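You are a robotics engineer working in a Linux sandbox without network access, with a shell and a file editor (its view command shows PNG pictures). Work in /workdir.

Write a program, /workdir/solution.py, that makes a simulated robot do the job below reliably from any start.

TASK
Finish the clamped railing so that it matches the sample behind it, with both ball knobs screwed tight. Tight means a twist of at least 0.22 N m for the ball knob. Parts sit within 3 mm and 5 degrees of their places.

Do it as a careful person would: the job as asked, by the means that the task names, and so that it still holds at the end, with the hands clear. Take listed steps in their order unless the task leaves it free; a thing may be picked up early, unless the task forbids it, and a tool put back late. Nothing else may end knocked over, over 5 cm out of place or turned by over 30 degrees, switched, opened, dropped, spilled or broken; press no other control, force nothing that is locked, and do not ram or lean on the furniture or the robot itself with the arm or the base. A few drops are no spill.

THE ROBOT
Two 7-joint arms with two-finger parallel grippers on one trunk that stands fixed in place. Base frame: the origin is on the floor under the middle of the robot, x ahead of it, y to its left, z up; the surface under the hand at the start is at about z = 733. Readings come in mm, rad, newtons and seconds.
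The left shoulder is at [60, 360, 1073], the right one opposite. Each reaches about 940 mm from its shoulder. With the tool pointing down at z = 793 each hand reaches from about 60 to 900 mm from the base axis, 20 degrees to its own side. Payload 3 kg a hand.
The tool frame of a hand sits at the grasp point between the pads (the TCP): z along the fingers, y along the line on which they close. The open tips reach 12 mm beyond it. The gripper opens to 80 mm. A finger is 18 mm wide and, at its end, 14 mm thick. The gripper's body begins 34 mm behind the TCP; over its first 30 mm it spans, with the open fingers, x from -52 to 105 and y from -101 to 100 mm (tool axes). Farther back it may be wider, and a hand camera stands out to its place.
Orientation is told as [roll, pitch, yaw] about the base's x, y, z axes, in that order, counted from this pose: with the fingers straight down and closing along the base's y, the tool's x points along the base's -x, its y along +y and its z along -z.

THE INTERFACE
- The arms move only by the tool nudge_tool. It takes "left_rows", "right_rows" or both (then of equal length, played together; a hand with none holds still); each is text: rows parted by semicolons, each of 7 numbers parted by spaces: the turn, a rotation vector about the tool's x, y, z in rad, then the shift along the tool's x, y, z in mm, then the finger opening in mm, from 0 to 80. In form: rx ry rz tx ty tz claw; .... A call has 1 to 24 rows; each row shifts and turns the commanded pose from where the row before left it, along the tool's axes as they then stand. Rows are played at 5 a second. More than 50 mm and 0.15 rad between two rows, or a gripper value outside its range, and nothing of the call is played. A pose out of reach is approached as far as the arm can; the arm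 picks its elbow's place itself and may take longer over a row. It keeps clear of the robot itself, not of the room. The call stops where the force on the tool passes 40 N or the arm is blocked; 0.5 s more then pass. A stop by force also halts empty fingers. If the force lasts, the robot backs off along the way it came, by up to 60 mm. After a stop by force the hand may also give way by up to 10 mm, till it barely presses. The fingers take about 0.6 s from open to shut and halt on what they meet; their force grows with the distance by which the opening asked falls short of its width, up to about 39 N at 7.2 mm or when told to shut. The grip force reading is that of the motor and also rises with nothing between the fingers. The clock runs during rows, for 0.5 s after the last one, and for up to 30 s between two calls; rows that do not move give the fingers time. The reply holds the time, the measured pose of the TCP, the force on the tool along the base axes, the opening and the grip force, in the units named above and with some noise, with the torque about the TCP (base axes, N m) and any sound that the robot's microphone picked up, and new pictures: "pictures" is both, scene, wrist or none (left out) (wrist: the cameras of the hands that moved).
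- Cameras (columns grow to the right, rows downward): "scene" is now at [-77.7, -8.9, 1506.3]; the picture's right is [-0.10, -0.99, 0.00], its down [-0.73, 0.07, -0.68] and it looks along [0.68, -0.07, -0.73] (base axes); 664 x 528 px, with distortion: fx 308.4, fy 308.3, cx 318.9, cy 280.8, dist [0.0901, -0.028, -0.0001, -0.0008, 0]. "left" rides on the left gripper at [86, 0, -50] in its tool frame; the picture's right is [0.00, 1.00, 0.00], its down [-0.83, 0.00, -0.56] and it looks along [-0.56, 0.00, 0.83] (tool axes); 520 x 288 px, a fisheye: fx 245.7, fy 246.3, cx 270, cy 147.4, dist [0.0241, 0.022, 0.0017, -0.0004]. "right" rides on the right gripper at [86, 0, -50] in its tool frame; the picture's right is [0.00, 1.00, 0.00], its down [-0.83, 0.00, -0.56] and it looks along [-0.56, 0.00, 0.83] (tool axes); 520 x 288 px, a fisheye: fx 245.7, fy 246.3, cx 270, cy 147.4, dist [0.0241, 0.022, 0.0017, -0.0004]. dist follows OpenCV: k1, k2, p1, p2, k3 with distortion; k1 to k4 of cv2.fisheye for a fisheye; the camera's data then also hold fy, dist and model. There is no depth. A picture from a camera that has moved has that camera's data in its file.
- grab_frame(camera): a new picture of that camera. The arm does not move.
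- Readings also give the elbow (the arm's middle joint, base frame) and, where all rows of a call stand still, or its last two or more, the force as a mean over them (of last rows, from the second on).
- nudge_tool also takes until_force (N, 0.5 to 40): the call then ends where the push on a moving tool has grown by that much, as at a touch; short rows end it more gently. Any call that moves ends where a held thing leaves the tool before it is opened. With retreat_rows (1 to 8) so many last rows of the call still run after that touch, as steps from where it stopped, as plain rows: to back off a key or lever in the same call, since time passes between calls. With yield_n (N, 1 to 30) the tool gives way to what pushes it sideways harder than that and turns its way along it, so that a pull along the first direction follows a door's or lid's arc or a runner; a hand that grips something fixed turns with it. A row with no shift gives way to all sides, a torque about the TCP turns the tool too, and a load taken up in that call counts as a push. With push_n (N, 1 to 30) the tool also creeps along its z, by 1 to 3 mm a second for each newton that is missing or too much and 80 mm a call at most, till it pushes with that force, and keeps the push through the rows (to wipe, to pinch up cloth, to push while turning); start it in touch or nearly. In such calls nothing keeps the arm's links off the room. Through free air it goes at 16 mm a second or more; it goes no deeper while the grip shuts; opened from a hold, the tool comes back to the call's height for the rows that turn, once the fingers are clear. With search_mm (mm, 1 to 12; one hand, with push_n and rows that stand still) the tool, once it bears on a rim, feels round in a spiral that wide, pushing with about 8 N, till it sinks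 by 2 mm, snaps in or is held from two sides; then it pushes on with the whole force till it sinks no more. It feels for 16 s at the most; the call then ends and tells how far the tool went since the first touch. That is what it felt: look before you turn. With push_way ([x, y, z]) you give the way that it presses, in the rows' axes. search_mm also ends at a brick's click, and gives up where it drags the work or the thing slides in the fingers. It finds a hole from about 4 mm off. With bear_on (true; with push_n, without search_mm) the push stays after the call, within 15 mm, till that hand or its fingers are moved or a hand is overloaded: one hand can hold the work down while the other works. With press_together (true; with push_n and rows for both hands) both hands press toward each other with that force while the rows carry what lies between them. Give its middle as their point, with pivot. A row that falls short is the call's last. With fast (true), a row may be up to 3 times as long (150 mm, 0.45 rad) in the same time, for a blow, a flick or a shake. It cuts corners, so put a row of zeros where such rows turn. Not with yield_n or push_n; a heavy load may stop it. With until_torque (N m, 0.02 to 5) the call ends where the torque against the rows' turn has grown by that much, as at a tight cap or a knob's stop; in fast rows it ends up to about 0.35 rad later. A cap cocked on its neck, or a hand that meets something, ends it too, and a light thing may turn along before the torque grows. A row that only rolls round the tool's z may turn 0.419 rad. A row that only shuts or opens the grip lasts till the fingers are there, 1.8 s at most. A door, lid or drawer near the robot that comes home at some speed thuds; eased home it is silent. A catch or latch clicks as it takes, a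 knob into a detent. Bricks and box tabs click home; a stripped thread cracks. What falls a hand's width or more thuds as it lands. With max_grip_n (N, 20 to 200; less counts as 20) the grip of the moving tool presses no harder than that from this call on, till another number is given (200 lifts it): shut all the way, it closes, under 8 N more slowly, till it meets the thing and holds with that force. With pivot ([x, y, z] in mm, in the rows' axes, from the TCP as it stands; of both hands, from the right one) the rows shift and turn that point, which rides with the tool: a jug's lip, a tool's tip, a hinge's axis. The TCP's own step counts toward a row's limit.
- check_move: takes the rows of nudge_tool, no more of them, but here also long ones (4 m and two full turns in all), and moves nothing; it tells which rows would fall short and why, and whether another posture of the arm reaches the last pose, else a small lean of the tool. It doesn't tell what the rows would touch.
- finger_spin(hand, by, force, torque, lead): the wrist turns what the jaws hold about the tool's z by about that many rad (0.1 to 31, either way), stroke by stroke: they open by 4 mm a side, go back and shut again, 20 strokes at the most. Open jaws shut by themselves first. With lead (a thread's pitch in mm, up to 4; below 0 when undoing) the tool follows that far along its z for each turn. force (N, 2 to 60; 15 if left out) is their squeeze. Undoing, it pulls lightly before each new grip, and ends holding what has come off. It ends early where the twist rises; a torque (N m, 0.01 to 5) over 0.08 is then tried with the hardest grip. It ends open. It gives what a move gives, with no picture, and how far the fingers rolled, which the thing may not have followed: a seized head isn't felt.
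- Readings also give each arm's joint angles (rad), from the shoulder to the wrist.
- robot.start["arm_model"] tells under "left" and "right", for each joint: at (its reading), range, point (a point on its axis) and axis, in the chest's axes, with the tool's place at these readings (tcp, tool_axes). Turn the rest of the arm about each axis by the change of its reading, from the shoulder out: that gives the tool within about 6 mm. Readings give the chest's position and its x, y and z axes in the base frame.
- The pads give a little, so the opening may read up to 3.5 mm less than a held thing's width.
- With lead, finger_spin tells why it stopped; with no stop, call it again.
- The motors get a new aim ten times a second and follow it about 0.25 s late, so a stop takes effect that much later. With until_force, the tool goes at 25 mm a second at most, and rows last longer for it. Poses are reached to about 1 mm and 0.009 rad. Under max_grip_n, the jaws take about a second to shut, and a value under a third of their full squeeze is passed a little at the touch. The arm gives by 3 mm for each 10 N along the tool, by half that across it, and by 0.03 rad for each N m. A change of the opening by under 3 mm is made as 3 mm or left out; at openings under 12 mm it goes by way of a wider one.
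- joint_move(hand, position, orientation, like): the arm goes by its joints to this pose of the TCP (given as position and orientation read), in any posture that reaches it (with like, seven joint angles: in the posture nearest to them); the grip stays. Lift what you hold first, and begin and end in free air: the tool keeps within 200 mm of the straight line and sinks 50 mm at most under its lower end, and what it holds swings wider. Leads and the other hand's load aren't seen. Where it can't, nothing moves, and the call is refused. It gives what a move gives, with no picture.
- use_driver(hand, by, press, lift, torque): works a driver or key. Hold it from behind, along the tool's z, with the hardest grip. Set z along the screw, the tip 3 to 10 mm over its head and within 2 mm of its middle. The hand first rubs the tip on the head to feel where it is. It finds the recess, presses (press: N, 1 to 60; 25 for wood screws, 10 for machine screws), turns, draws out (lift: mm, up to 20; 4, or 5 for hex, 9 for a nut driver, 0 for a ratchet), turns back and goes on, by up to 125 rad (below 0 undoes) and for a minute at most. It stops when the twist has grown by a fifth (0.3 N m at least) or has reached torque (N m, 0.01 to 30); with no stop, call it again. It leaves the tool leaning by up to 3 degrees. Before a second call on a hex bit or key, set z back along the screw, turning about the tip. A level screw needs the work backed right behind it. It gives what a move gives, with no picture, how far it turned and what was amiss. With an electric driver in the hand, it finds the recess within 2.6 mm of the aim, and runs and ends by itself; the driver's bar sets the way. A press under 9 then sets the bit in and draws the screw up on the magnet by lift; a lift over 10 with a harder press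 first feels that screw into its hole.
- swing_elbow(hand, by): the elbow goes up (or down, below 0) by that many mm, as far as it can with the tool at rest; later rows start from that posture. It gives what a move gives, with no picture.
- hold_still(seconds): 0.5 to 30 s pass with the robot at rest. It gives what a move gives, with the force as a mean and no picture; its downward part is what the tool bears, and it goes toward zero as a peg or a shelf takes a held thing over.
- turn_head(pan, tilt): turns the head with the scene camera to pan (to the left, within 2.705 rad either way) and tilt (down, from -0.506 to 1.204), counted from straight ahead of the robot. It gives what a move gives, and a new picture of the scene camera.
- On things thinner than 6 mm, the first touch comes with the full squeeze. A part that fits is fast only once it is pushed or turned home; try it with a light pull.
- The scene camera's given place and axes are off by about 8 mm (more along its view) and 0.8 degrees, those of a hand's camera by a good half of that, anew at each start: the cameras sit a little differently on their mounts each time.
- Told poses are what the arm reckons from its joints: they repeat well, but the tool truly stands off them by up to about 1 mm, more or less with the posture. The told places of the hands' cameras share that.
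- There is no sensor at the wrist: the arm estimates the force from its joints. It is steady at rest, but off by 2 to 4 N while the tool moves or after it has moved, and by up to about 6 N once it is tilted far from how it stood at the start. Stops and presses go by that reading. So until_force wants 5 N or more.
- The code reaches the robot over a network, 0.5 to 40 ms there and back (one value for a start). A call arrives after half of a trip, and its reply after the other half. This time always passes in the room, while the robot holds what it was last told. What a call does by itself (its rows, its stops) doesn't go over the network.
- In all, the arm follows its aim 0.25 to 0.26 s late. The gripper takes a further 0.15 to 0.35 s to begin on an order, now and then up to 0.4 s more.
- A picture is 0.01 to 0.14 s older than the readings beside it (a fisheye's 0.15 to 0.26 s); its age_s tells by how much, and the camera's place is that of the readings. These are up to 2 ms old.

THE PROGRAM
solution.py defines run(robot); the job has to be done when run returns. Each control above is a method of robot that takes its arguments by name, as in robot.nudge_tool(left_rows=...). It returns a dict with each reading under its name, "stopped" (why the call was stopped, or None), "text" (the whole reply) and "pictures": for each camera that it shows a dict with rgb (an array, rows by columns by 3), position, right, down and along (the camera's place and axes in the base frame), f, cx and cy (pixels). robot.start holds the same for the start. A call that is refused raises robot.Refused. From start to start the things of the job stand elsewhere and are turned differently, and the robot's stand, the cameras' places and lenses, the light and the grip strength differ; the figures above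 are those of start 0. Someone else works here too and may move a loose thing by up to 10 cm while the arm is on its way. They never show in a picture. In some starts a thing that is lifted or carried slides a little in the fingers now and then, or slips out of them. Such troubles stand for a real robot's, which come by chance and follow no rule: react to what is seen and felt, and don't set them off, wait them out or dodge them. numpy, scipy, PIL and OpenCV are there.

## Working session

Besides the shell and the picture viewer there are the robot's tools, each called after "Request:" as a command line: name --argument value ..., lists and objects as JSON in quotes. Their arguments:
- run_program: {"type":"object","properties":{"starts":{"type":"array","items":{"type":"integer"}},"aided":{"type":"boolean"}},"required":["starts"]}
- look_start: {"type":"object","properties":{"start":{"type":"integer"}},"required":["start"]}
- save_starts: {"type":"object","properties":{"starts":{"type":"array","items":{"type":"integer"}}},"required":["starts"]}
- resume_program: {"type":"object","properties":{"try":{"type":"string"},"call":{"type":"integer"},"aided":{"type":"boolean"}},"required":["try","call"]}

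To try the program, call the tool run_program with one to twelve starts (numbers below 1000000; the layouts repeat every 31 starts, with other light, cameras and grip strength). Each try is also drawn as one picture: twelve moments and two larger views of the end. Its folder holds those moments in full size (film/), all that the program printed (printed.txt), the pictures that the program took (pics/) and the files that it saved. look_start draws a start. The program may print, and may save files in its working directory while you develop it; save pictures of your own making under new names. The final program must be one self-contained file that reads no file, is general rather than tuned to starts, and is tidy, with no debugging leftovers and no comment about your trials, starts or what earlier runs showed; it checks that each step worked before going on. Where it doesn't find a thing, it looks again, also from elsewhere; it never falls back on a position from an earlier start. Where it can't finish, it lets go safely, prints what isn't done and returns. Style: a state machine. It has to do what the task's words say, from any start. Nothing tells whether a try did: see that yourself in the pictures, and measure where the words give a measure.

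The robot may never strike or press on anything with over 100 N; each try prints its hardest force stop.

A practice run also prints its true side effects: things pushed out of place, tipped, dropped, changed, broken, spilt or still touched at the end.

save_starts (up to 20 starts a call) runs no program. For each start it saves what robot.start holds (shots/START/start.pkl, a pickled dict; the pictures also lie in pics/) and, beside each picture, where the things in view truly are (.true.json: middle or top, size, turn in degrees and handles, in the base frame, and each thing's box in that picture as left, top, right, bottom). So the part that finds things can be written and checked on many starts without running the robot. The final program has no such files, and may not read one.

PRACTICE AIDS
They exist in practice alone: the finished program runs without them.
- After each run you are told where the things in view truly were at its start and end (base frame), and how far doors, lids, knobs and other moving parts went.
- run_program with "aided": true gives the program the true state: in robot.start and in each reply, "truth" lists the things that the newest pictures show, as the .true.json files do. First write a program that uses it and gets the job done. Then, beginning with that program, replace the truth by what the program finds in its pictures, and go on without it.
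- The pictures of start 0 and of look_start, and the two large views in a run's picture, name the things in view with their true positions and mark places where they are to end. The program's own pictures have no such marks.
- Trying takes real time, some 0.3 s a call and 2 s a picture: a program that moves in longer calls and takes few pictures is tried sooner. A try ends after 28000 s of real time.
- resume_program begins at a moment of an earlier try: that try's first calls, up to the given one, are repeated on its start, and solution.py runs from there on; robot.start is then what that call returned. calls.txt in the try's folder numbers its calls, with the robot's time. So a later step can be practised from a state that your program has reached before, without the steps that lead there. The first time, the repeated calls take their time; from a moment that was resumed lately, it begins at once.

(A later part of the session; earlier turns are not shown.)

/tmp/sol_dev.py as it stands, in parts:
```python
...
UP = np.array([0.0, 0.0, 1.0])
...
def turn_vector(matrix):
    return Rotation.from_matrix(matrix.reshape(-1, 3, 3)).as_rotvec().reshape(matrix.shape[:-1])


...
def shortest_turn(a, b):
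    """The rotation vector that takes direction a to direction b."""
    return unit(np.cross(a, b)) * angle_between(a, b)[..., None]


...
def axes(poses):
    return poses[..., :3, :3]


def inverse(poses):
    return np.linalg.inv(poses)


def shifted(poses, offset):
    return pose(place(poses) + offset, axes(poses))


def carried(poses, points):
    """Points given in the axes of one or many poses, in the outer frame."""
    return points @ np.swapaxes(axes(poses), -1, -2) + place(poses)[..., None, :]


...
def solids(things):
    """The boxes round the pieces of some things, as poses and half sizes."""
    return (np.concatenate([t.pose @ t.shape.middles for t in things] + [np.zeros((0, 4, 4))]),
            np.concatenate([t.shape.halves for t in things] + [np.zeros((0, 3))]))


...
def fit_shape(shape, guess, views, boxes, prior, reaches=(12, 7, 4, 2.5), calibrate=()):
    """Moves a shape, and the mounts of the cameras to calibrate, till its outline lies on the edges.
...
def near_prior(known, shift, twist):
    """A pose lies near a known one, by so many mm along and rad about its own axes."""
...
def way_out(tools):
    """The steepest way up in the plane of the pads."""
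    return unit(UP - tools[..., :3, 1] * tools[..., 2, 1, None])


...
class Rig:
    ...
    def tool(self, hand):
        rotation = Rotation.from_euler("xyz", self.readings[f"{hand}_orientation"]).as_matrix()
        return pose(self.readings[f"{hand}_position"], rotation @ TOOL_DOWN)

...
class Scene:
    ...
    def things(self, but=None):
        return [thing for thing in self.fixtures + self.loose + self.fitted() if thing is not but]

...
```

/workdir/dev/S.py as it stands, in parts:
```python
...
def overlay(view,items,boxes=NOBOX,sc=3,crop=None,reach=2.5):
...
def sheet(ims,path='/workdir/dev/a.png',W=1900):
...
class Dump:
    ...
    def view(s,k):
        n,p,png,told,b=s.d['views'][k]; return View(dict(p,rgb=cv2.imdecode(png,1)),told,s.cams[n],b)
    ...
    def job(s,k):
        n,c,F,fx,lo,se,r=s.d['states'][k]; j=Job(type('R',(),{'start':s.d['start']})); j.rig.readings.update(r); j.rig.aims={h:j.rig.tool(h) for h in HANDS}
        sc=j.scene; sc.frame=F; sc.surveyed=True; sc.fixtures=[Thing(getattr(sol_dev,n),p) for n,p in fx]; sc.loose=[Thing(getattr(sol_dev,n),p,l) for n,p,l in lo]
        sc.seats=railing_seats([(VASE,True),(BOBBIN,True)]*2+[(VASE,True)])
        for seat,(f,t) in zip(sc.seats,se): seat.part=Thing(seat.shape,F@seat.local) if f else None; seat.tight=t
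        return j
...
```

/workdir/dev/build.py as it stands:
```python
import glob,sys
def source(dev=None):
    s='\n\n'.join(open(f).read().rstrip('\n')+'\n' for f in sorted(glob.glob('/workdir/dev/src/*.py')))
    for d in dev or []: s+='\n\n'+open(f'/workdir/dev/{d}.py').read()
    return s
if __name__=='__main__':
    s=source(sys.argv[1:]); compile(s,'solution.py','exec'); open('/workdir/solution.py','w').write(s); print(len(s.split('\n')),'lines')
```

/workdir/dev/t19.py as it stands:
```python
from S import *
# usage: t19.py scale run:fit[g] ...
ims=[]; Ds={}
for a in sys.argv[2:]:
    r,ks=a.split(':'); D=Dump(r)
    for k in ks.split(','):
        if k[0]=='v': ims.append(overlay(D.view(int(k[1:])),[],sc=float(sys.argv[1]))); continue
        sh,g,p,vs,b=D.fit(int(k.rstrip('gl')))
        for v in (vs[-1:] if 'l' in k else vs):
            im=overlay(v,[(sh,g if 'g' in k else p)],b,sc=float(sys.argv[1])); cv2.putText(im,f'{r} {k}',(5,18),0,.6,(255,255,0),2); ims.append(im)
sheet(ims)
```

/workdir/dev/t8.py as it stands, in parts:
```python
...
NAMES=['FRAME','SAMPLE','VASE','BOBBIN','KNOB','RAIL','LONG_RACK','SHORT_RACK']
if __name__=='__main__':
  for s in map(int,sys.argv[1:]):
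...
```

View /workdir/dev/a.png

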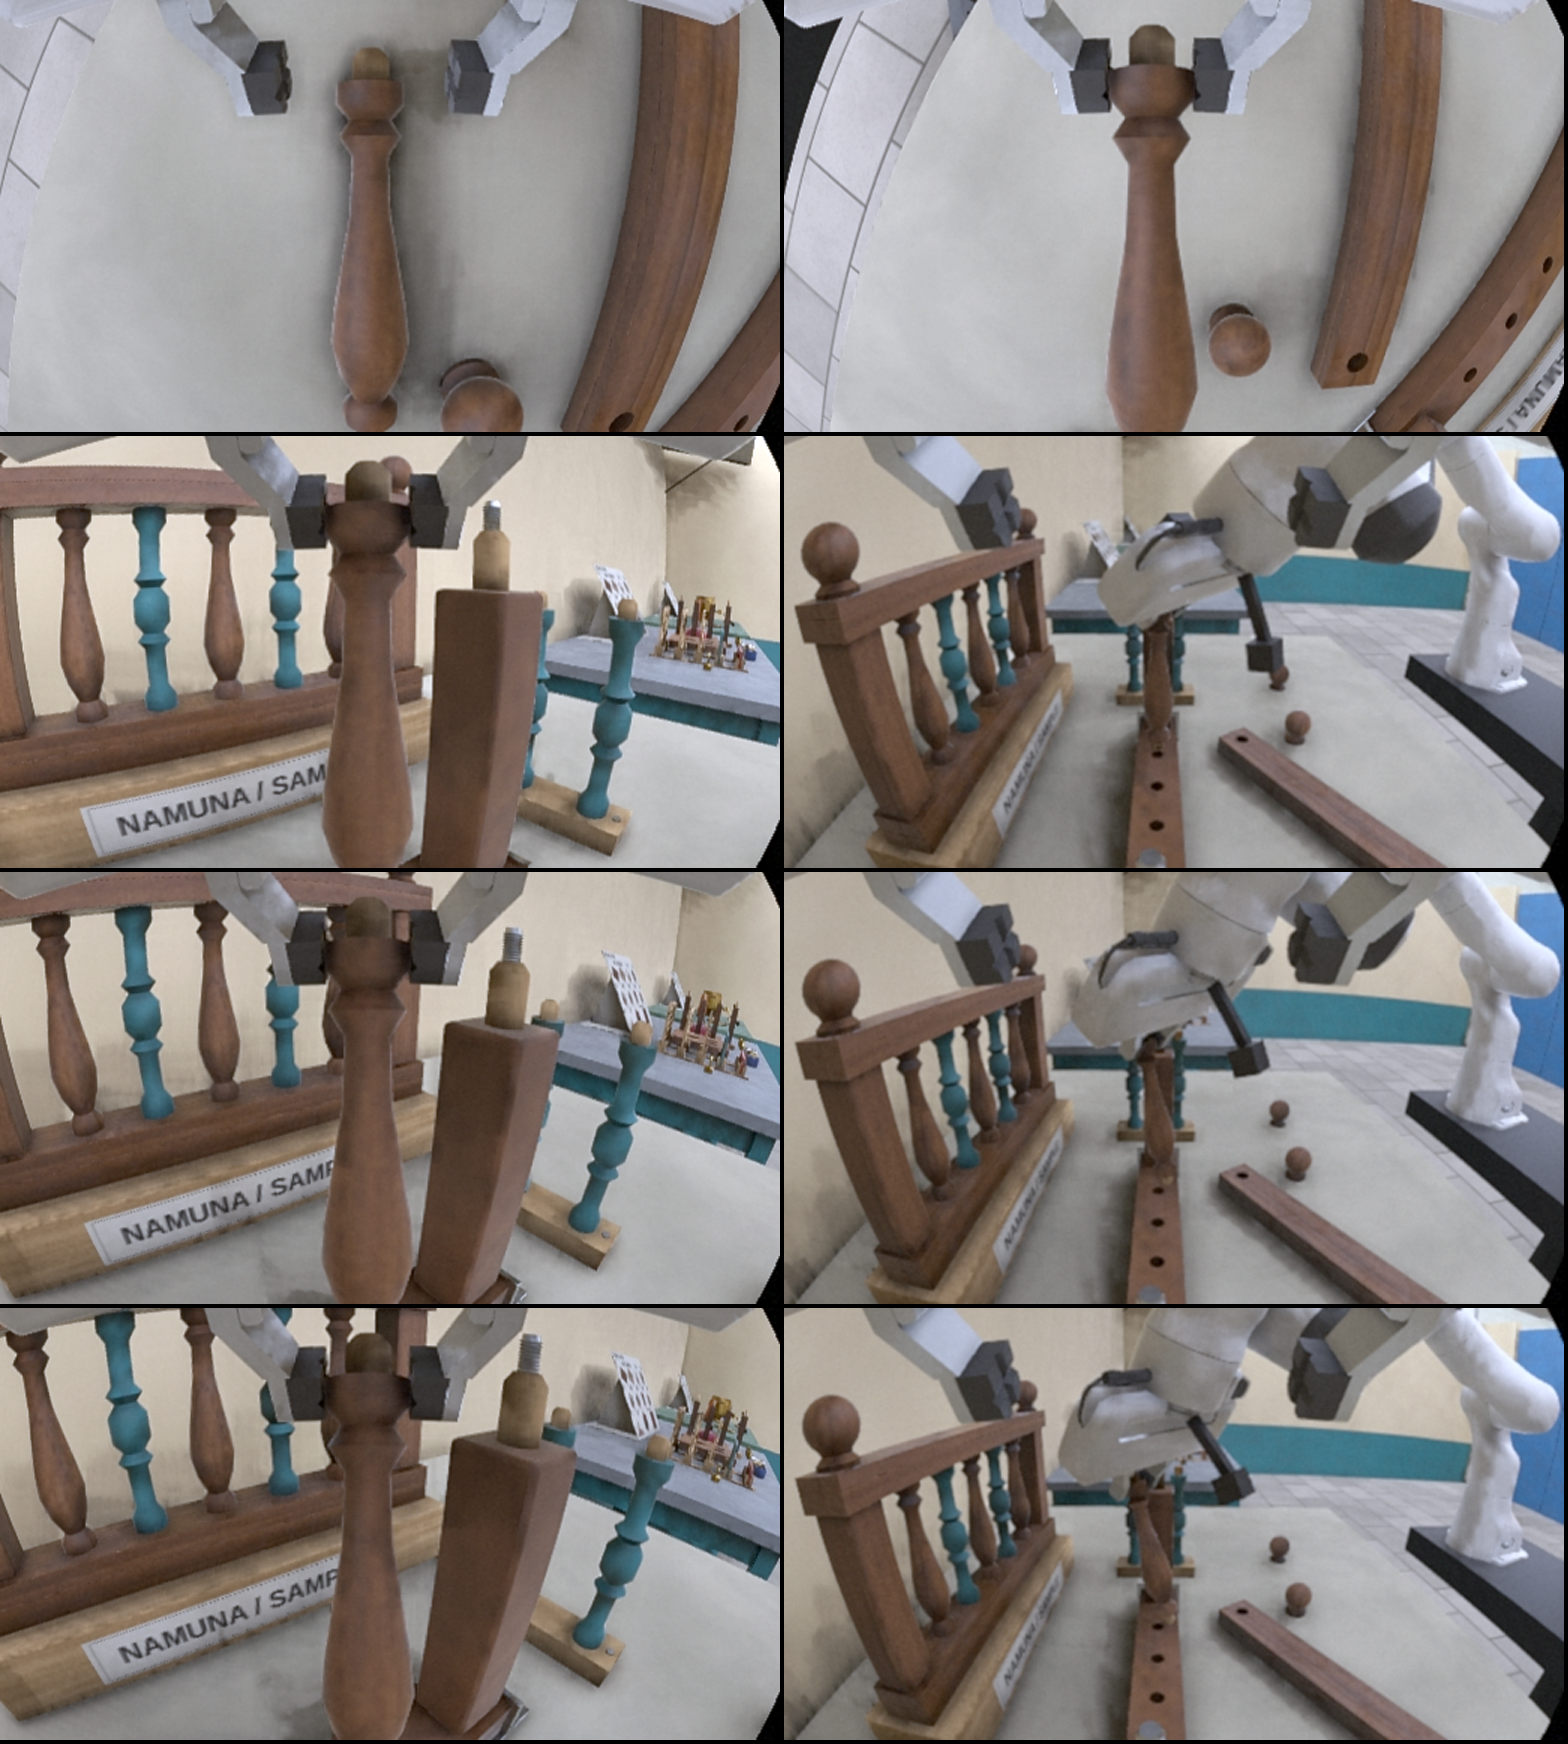

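```bash
cd /workdir; cat > dev/lg.sh <<'E'
# lg.sh run fromcall tocall
awk -v a=$2 -v b=$3 '{match($0,/c[0-9]+\]/); c=substr($0,RSTART+1,RLENGTH-2)+0; if(c>=a&&c<=b)print}' /workdir/runs/$1/log.txt | sed 's/stopped in row//; s/the force on the tool.*got/FORCE/; s/; the commanded pose is now the measured one//; s/   */ /g; s/nudge_tool //' | cut -c1-${4:-170}
E
bash dev/lg.sh 019_start5 175 245 | grep -v frame_in | head -40; bash dev/lg.sh 019_start5 175 245 | grep frame_in | head -4; echo; bash dev/lg.sh 019_start26 185 225
```

```text
[372s c177] fit#21 refit VASE [62] sup 0.90 n 95 err 0.7 moved [-1.1 -1.3 -0.1] 1.9
[372s c177] CHOOSE
[376s c179] PICK brown baluster [678.6 348.6 748.6] l(71,45,t0)o50s2.1 seat 
[385s c182] fit#22 refit VASE [64] sup 0.90 n 128 err 0.5 moved [ 0.4 0.2 -0.6] 1.0
[389s c184] fit#23 refit VASE [64, 65] sup 0.91 n 254 err 0.4 moved [ 0.1 0. -0.6] 1.0
[400s c190] CARRY
[409s c192] FIT brown baluster [679.2 348.4 841.9] l(71,45,t-0)o50s2.3 seat 
[421s c201] left {'until_force': 10} -> 6 (left hand): FORCE [789.8 -51.2 934.6] F [ 0.3 0.3 -1.2] w 24.9 
[421s c201] lower -> 13.1
[426s c206] left {'until_force': 10} -> 6 (left hand): FORCE [789.4 -50.6 934.5] F [ 1.7 0.1 -2.1] w 24.9 
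[426s c206] lower -> 12.8
[431s c214] left {'until_force': 10} -> 6 (left hand): FORCE [793.1 -50.9 934.5] F [ 2.8 -0.4 -0.5] w 24.9 
[431s c214] lower -> 12.8
[437s c222] left {'until_force': 10} -> 6 (left hand): FORCE [785.8 -50.5 934.6] F [ 1.3 -0.6 -1.9] w 24.9 
[437s c222] lower -> 13.3
[443s c230] left {'until_force': 10} -> 6 (left hand): FORCE [789.1 -46. 934.5] F [ 1.3 -0.2 -1.8] w 24.9 
[443s c230] lower -> 13.6
[449s c238] left {'until_force': 10} -> 6 (left hand): FORCE [789.1 -51.8 934. ] F [ 1.7 0.1 -1.5] w 24.9 
[449s c238] lower -> 13.2
[451s c239] SETBACK the brown baluster does not go into its place
[451s c239] BACK_OFF
[460s c243] CARRY
[467s c245] LAY_DOWN brown baluster [789.3 -53.2 909.5] l(71,45,t-0)o50s2.4 
[416s c196] fit#24 frame_in FRAME [67, 68] sup 0.53 n 94 err 0.3 moved [-0.2 -0.3 -0.4] 0.5
[418s c199] fit#25 frame_in FRAME [69, 70] sup 0.59 n 110 err 0.3 moved [-0. -0.2 -0.3] 0.4
[422s c204] fit#26 frame_in FRAME [71, 72] sup 0.55 n 103 err 0.3 moved [ 0. -0.2 -0.4] 0.5
[427s c209] fit#27 frame_in FRAME [73, 74] sup 0.54 n 106 err 0.3 moved [-0.2 -0.1 -0.3] 0.4

[433s c197] CHOOSE
[433s c198] PICK brown baluster [401.4 37.3 748.2] r(71,45,t0)o50s1.3 seat 
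[442s c200] fit#17 refit VASE [69] sup 0.94 n 135 err 0.6 moved [-0.2 1.2 -0.5] 1.4
[445s c202] fit#18 refit VASE [69, 70] sup 0.87 n 240 err 0.4 moved [-0.7 0. -0.4] 1.0
[456s c208] CARRY
[456s c208] SETBACK there is no place for the brown baluster
[456s c208] cpu 72
[456s c208] BACK_OFF
[489s c210] CARRY
[489s c210] SETBACK there is no place for the brown baluster
[489s c210] cpu 47
[489s c210] BACK_OFF
[521s c212] CARRY
[521s c212] SETBACK there is no place for the brown baluster
[521s c212] cpu 46
[521s c212] BACK_OFF
[559s c213] right {'until_force': 8} -> 19 (right hand): FORCE [398.5 -37.6 750.1] F [ 0.4 -0.6 3.8] w 24.9 
[566s c216] SURVEY
```

```bash
cd /workdir/dev; export OMP_NUM_THREADS=1 OPENBLAS_NUM_THREADS=1; python3 t19.py 1.5 019_start5:v66,v67,v68,v70 019_start26:v70,v71,v72,v73
```

```text
(no output)
```

View /workdir/dev/a.png

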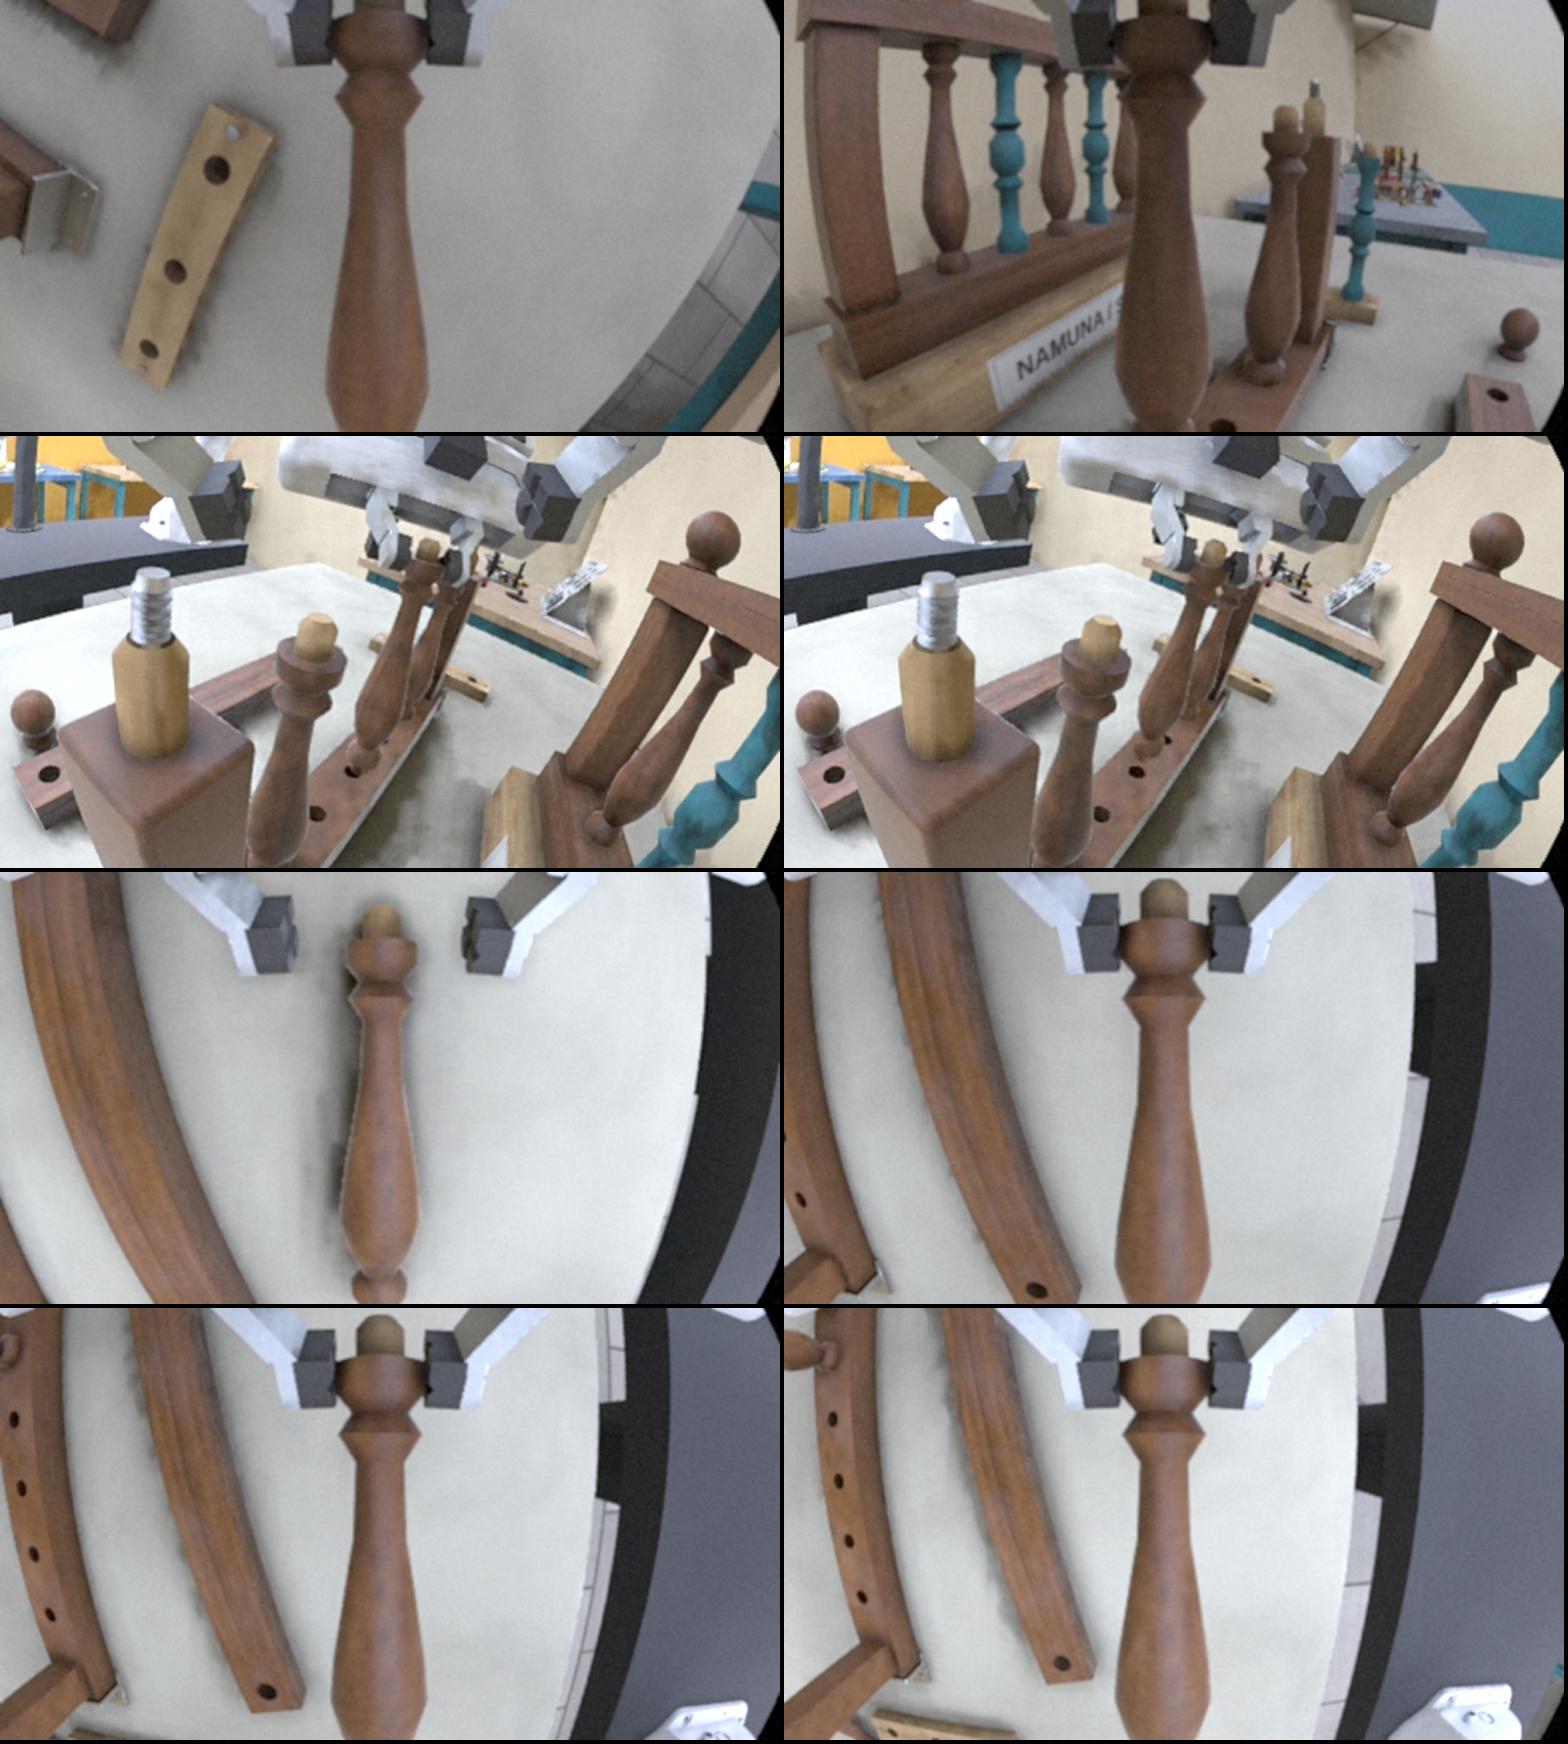

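```bash
cd /workdir/dev; cat > t25.py <<'E'
# collect in-hand cases from logs -> /tmp/held.pkl
from S import *
import re
cases=[]
for run in sorted(glob.glob('/workdir/runs/019_start*'))+sorted(glob.glob('/workdir/runs/018_start*')):
    name=run.split('/')[-1]; D=Dump(name); cur=None; si=-1
    for line in open(run+'/log.txt'):
        m=re.match(r'\[\d+s c(\d+)\] ([A-Z_]+)( |$)',line)
        if m and m[2]!='SETBACK':
            si+=1
            if m[2]=='PICK': cur=dict(run=name,state=si,refit=None,pairs=[],lowers=[],line=line.strip())
            elif m[2]=='CARRY' and cur and cur['refit'] is not None and 'lift' not in cur:
                n,g,p,vs,b=D.d['fits'][cur['refit']]; cur.update(lift=vs[-1]+1,shape=n,pose=p,cstate=si); cases.append(cur)
            elif m[2] in('RELEASE','SCREW','CHOOSE','SURVEY','LAY_DOWN'): cur=None
        m=re.search(r'fit#(\d+) (\w+) \w+ (\[.*?\])',line)
        if m and cur is not None:
            if m[2]=='refit': cur['refit']=int(m[1])
            if m[2]=='frame_in': cur['pairs'].append(eval(m[3]))
        m=re.search(r'lower -> (\S+)',line)
        if m and cur is not None: cur['lowers'].append((float(m[1]),len(cur['pairs'])))
pickle.dump(cases,open('/tmp/held.pkl','wb')); print(len(cases))
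E
export OMP_NUM_THREADS=1 OPENBLAS_NUM_THREADS=1; python3 t25.py
cat > t26.py <<'E'
from S import *
cases=pickle.load(open('/tmp/held.pkl','rb')); Ds={}
def setup(c):
    if c['run'] not in Ds: Ds.clear(); Ds[c['run']]=Dump(c['run'])
    D=Ds[c['run']]; j=D.job(c['cstate']); hand=D.d['views'][c['lift']][0]; mount=j.rig.mounts[hand]
    tool=lambda v: v.told@inverse(mount)
    v=D.view(c['lift']); t=tool(v); t0=shifted(t,-30*way_out(t)-65*UP); shape=getattr(sol_dev,c['shape'])
    return D,j,tool,shape,inverse(t0)@c['pose']
def desc(shape,held0,held):
    if shape.round:
        a,b=held0[:3,2],held[:3,2]; sw=shortest_turn(a,b)
    else: sw=turn_vector(axes(held)@axes(held0).T)
    ax=held0[:3,2] if shape.round else held0[:3,0]
    piv=carried(inverse(held0),np.zeros((1,3))); d=carried(held,piv)[0]
    return f'sw {sw[1]:+.3f} ({sw[0]:+.3f},{sw[2]:+.3f}) d[{d@ax:+.1f} {d[1]:+.1f} {d@np.cross(ax,[0,1,0]):+.1f}]'
if __name__=='__main__':
  for c in cases:
    if c['shape']!=sys.argv[1] or not c['pairs']: continue
    D,j,tool,shape,h0=setup(c); b=solids(j.scene.things()); out=f"{c['run'][4:]:8} v{c['lift']} {[l for l,_ in c['lowers']]}"
    for vs in ([c['lift']],c['pairs'][0][:1],c['pairs'][0]):
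        V=[D.view(i) for i in vs]; t=tool(V[0]); g=t@h0
        f=fit_shape(shape,g,V,b,near_prior(g,np.array([8,2,8.]),np.array([.04,.2,.04])),(8,5,3,2))
        out+=f"\n     {desc(shape,h0,inverse(t)@f.pose)} s{f.support:.2f} n{f.count}"
    print(out.replace('\n    ',' |'))
E
python3 t26.py VASE
```

```text
153
start0   v36 [-0.5] | sw -0.007 (-0.001,+0.001) d[+0.5 +0.5 -0.2] s0.98 n97 | sw -0.009 (-0.001,+0.001) d[+0.6 +0.6 -0.3] s0.99 n95 | sw -0.014 (-0.000,+0.000) d[+0.4 +0.6 +0.5] s0.82 n136
start0   v44 [0.3] | sw -0.023 (-0.010,+0.010) d[-0.6 -0.4 +0.1] s0.99 n82 | sw -0.209 (-0.001,+0.002) d[-5.2 +0.6 +20.3] s0.84 n61 | sw -0.093 (-0.001,+0.001) d[-2.2 +0.6 +8.2] s0.71 n75
start0   v58 [-1.0] | sw -0.014 (+0.002,-0.002) d[-0.5 +0.1 -0.6] s0.99 n107 | sw -0.018 (+0.003,-0.003) d[-0.6 +0.3 -0.1] s0.98 n79 | sw -0.043 (+0.005,-0.005) d[-2.0 +0.4 +3.3] s0.92 n153
start12  v109 [13.2, 13.0, -0.0] | sw -0.012 (-0.009,+0.009) d[-0.4 -0.3 -0.0] s0.98 n83 | sw -0.013 (-0.009,+0.009) d[-0.7 -0.4 -0.3] s0.94 n79 | sw -0.022 (-0.009,+0.009) d[-0.7 -0.4 +0.1] s0.80 n127
start12  v129 [-0.8] | sw -0.014 (+0.006,-0.006) d[-0.2 +0.2 +0.3] s1.00 n100 | sw -0.044 (+0.004,-0.004) d[-1.1 -0.1 +2.8] s0.90 n74 | sw -0.033 (+0.005,-0.005) d[-0.8 -0.0 +2.1] s0.72 n104
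start12  v143 [13.6, 13.4, -0.5] | sw -0.014 (-0.003,+0.003) d[+0.2 -0.5 +0.0] s0.99 n87 | sw -0.014 (-0.003,+0.003) d[+0.2 -0.5 +0.1] s0.99 n72 | sw -0.015 (-0.003,+0.003) d[+0.2 -0.5 +0.3] s0.87 n147
start13  v48 [-0.1] | sw -0.011 (-0.004,+0.004) d[-0.6 +0.1 +1.4] s1.00 n94 | sw -0.011 (-0.002,+0.002) d[-0.6 +0.3 +1.1] s0.94 n79 | sw -0.027 (-0.002,+0.002) d[-0.7 +0.3 +1.3] s0.83 n130
start13  v56 [-1.3] | sw -0.131 (-0.002,+0.003) d[+0.4 +0.2 -1.2] s0.91 n105 | sw -0.127 (-0.004,+0.004) d[+0.7 +0.3 -1.7] s0.88 n86 | sw -0.135 (-0.004,+0.004) d[+0.5 +0.3 -1.1] s0.85 n144
start13  v64 [0.1] | sw +0.005 (-0.005,+0.005) d[-0.1 -0.5 -1.0] s1.00 n91 | sw +0.004 (-0.003,+0.003) d[-0.2 -0.3 -0.9] s0.98 n83 | sw +0.007 (-0.003,+0.003) d[-0.5 -0.3 +0.0] s0.84 n154
start16  v46 [13.0, 8.5, 8.1, 12.9, 16.4, 11.9] | sw -0.012 (-0.001,+0.001) d[+0.3 +0.5 +0.2] s1.00 n103 | sw -0.261 (-0.020,+0.022) d[-7.8 -2.2 +25.5] s0.80 n61 | sw -0.188 (-0.012,+0.013) d[-5.7 -1.1 +17.3] s0.59 n84
start16  v101 [0.6] | sw -0.017 (+0.002,-0.002) d[+0.2 +0.2 +0.1] s1.00 n101 | sw -0.277 (-0.016,+0.017) d[-7.5 -2.4 +27.4] s0.78 n62 | sw -0.196 (-0.018,+0.019) d[-5.5 -2.7 +18.2] s0.63 n88
start16  v113 [0.2] | sw -0.016 (+0.004,-0.004) d[+0.2 -0.1 -0.1] s0.99 n99 | sw -0.017 (+0.003,-0.004) d[+0.3 -0.1 -0.2] s0.99 n97 | sw -0.018 (+0.003,-0.003) d[+0.1 -0.1 +0.3] s0.93 n141
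start16  v127 [-0.3] | sw -0.027 (+0.005,-0.008) d[-0.4 +0.2 +0.5] s1.00 n74 | sw -0.010 (+0.005,-0.009) d[-0.6 +0.2 +1.2] s0.93 n50 | sw -0.021 (+0.005,-0.009) d[-0.3 +0.2 +0.6] s0.88 n79
start19  v121 [-0.1] | sw -0.019 (+0.002,-0.002) d[-0.4 +0.5 +0.5] s0.97 n99 | sw -0.018 (+0.002,-0.002) d[-0.4 +0.4 +0.5] s0.99 n98 | sw -0.015 (+0.002,-0.002) d[-0.5 +0.4 +0.8] s0.84 n119
start19  v129 [-1.4] | sw -0.007 (+0.004,-0.004) d[-0.2 +0.4 -1.0] s1.00 n94 | sw -0.024 (+0.006,-0.006) d[-0.4 +0.5 -0.5] s0.91 n82 | sw -0.009 (+0.005,-0.005) d[+0.0 +0.4 -2.0] s0.80 n161
start19  v137 [-1.4] | sw -0.017 (+0.007,-0.013) d[-0.7 +1.2 -0.5] s0.96 n75 | sw -0.024 (+0.007,-0.011) d[-1.1 +1.2 -0.1] s0.93 n50 | sw -0.011 (+0.007,-0.012) d[-1.6 +1.1 +1.0] s0.89 n127
start20  v82 [0.3] | sw -0.012 (+0.005,-0.005) d[+0.3 -0.1 -0.5] s0.99 n76 | sw -0.016 (+0.005,-0.005) d[+0.2 -0.0 -0.2] s1.00 n84 | sw -0.011 (+0.005,-0.005) d[+0.2 -0.1 -0.4] s0.93 n114
start20  v90 [0.0] | sw -0.007 (-0.005,+0.005) d[-0.5 -0.5 -1.0] s0.96 n82 | sw -0.008 (-0.005,+0.005) d[-0.5 -0.5 -1.1] s1.00 n78 | sw -0.014 (-0.005,+0.005) d[-0.5 -0.5 -1.1] s0.84 n141
start20  v98 [-0.1] | sw -0.021 (+0.004,-0.004) d[-0.4 +0.8 +0.9] s0.96 n80 | sw -0.014 (+0.004,-0.004) d[-0.3 +0.8 +0.4] s0.96 n72 | sw -0.014 (+0.004,-0.004) d[-0.6 +0.8 +1.9] s0.96 n159
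start24  v46 [-0.1] | sw -0.010 (-0.006,+0.006) d[-0.1 -0.6 -1.3] s0.95 n92 | sw -0.004 (+0.004,-0.005) d[-1.8 -0.6 -2.0] s0.96 n94 | sw -0.003 (+0.004,-0.004) d[-1.8 -0.6 -2.2] s0.85 n127
start24  v54 [-0.1] | sw -0.021 (+0.007,-0.007) d[+0.8 -0.0 -1.3] s0.94 n92 | sw -0.068 (+0.008,-0.008) d[+0.2 +0.1 -0.6] s0.90 n61 | sw -0.070 (+0.006,-0.006) d[-0.1 +0.1 +0.7] s0.88 n160
start24  v85 [-1.0] | sw -0.017 (+0.007,-0.007) d[-0.0 +0.1 -1.0] s0.96 n94 | sw -0.023 (+0.006,-0.006) d[-0.4 +0.1 -0.4] s0.88 n66 | sw +0.009 (+0.008,-0.008) d[-0.3 +0.2 +0.5] s0.86 n178
start26  v51 [13.4, -0.5] | sw -0.019 (+0.006,-0.006) d[-0.8 -0.4 -0.7] s0.99 n100 | sw -0.015 (+0.006,-0.006) d[-0.7 -0.4 -1.1] s1.00 n87 | sw -0.014 (+0.006,-0.006) d[-0.7 -0.4 -1.0] s0.82 n141
start26  v100 [-0.2] | sw -0.022 (-0.005,+0.005) d[-0.0 -0.9 +1.0] s0.98 n96 | sw -0.023 (-0.004,+0.004) d[+0.0 -0.9 +0.7] s0.95 n83 | sw -0.026 (-0.004,+0.004) d[-0.0 -0.9 +1.0] s0.79 n126
start26  v114 [-0.4] | sw -0.011 (-0.006,+0.006) d[-0.0 -0.7 -0.7] s0.95 n74 | sw -0.008 (-0.004,+0.004) d[-0.4 -0.6 -1.9] s0.90 n69 | sw -0.022 (-0.004,+0.004) d[-0.6 -0.6 +1.4] s0.82 n146
start28  v38 [-0.3] | sw -0.030 (+0.010,-0.010) d[-1.1 +1.0 +2.5] s0.81 n58 | sw -0.064 (+0.009,-0.009) d[-0.9 +0.8 +2.2] s0.85 n56 | sw -0.008 (+0.011,-0.011) d[-0.9 +1.0 +1.6] s0.83 n111
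start28  v52 [0.1] | sw -0.010 (+0.005,-0.005) d[+0.6 -0.0 -0.8] s0.99 n95 | sw -0.017 (+0.005,-0.005) d[+0.6 -0.0 -0.7] s0.96 n92 | sw -0.011 (+0.005,-0.005) d[+0.6 -0.0 -0.6] s0.85 n141
start28  v83 [-0.7] | sw -0.009 (+0.007,-0.007) d[-0.5 +0.7 +0.6] s0.96 n64 | sw -0.007 (+0.012,-0.012) d[-0.9 +1.4 +2.8] s0.96 n47 | sw -0.019 (+0.013,-0.012) d[-1.0 +1.4 +3.7] s0.93 n121
start3   v32 [0.4] | sw -0.007 (+0.005,-0.005) d[+0.2 +1.0 -0.5] s1.00 n88 | sw -0.002 (+0.006,-0.006) d[+0.3 +1.1 -0.9] s0.97 n77 | sw +0.012 (+0.006,-0.006) d[+0.4 +1.1 -0.8] s0.85 n104
start3   v40 [0.0] | sw -0.027 (-0.005,+0.009) d[+0.7 +0.0 -1.1] s0.95 n69 | sw -0.017 (-0.004,+0.008) d[+0.1 +0.1 -0.6] s0.92 n60 | sw -0.024 (-0.004,+0.008) d[+0.0 +0.1 -0.2] s0.96 n79
start3   v54 [-0.4] | sw -0.012 (+0.003,-0.003) d[-0.4 +0.1 -1.1] s0.99 n91 | sw -0.018 (+0.002,-0.002) d[-0.5 +0.2 -0.9] s0.97 n69 | sw -0.013 (+0.002,-0.002) d[-0.9 +0.2 +0.5] s0.93 n162
start4   v61 [-0.4] | sw -0.016 (+0.010,-0.010) d[-0.8 +0.9 +0.4] s0.95 n89 | sw -0.020 (+0.010,-0.010) d[-0.7 +0.9 -0.2] s0.95 n82 | sw -0.016 (+0.010,-0.010) d[-0.8 +0.9 +0.4] s0.88 n139
start4   v69 [0.7] | sw -0.011 (-0.006,+0.006) d[-0.2 -1.2 +0.7] s1.00 n73 | sw -0.005 (-0.007,+0.007) d[-0.1 -1.4 +0.4] s1.00 n57 | sw +0.004 (-0.007,+0.007) d[-0.1 -1.3 -0.3] s0.82 n100
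start4   v83 [-1.6] | sw -0.021 (+0.011,-0.011) d[-1.0 +1.5 +1.1] s0.96 n91 | sw -0.021 (+0.010,-0.010) d[-0.9 +1.5 +0.7] s0.93 n90 | sw +0.007 (+0.009,-0.009) d[-1.2 +1.5 +2.3] s0.82 n148
start5   v28 [14.3, 14.2, 0.5] | sw -0.010 (-0.002,+0.002) d[+0.4 -0.8 -1.4] s0.99 n78 | sw -0.032 (+0.001,-0.001) d[-0.2 -0.4 +1.7] s1.00 n54 | sw -0.030 (+0.000,-0.000) d[+0.1 -0.5 +1.2] s0.98 n55
start5   v50 [0.1] | sw -0.020 (-0.006,+0.006) d[+0.4 +0.0 +0.7] s0.99 n82 | sw -0.084 (-0.003,+0.003) d[-0.5 +0.0 +0.8] s0.96 n87 | sw -0.085 (-0.003,+0.003) d[-0.4 +0.0 +1.3] s0.84 n102
start5   v66 [13.1, 12.8, 12.8, 13.3, 13.6, 13.2] | sw -0.014 (-0.004,+0.004) d[+0.0 +0.1 +0.5] s0.97 n83 | sw -0.154 (+0.007,-0.006) d[-1.8 +0.8 +5.7] s0.91 n61 | sw -0.149 (+0.007,-0.006) d[-1.6 +0.7 +5.5] s0.93 n127
start5   v95 [-0.1] | sw -0.013 (-0.000,+0.000) d[-0.7 +0.1 -0.9] s0.98 n85 | sw -0.033 (+0.003,-0.003) d[-1.2 +0.7 +1.1] s0.98 n59 | sw -0.036 (+0.004,-0.003) d[-1.6 +0.6 +2.1] s0.91 n142
start0   v39 [0.5] | sw -0.008 (-0.010,+0.010) d[+0.8 -0.4 -0.1] s1.00 n83 | sw -0.011 (-0.008,+0.008) d[+0.9 -0.3 -0.3] s0.98 n89 | sw -0.014 (-0.009,+0.009) d[+0.8 -0.3 -0.2] s0.93 n151
start0   v47 [-1.0] | sw -0.019 (+0.002,-0.002) d[-0.5 +0.4 +1.4] s0.99 n101 | sw -0.020 (+0.001,-0.001) d[-0.6 +0.4 +1.4] s0.96 n91 | sw -0.018 (+0.001,-0.001) d[-0.6 +0.4 +1.9] s0.89 n123
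start0   v61 [-0.4] | sw -0.013 (-0.002,+0.002) d[-0.3 +0.5 -0.5] s1.00 n106 | sw -0.014 (-0.001,+0.001) d[-0.3 +0.6 -0.5] s0.99 n74 | sw -0.014 (-0.000,+0.000) d[-0.9 +0.6 +1.3] s0.93 n151
```

```bash
cd /workdir/dev; export OMP_NUM_THREADS=1 OPENBLAS_NUM_THREADS=1; cat > t27.py <<'E'
from t26 import *
ims=[]
for a in sys.argv[1:]:
    r,k=a.split(':'); c=next(c for c in cases if c['run'].endswith(r) and c['lift']==int(k)); D,j,tool,shape,h0=setup(c); b=solids(j.scene.things())
    V=[D.view(i) for i in c['pairs'][0]]; g=tool(V[0])@h0
    ims+=[overlay(v,[(shape,g)],b,sc=3,crop=25,reach=5) for v in V]
sheet(ims)
E
python3 t27.py start16:46 019_start0:44 start5:66 start12:109
```

```text
(no output)
```

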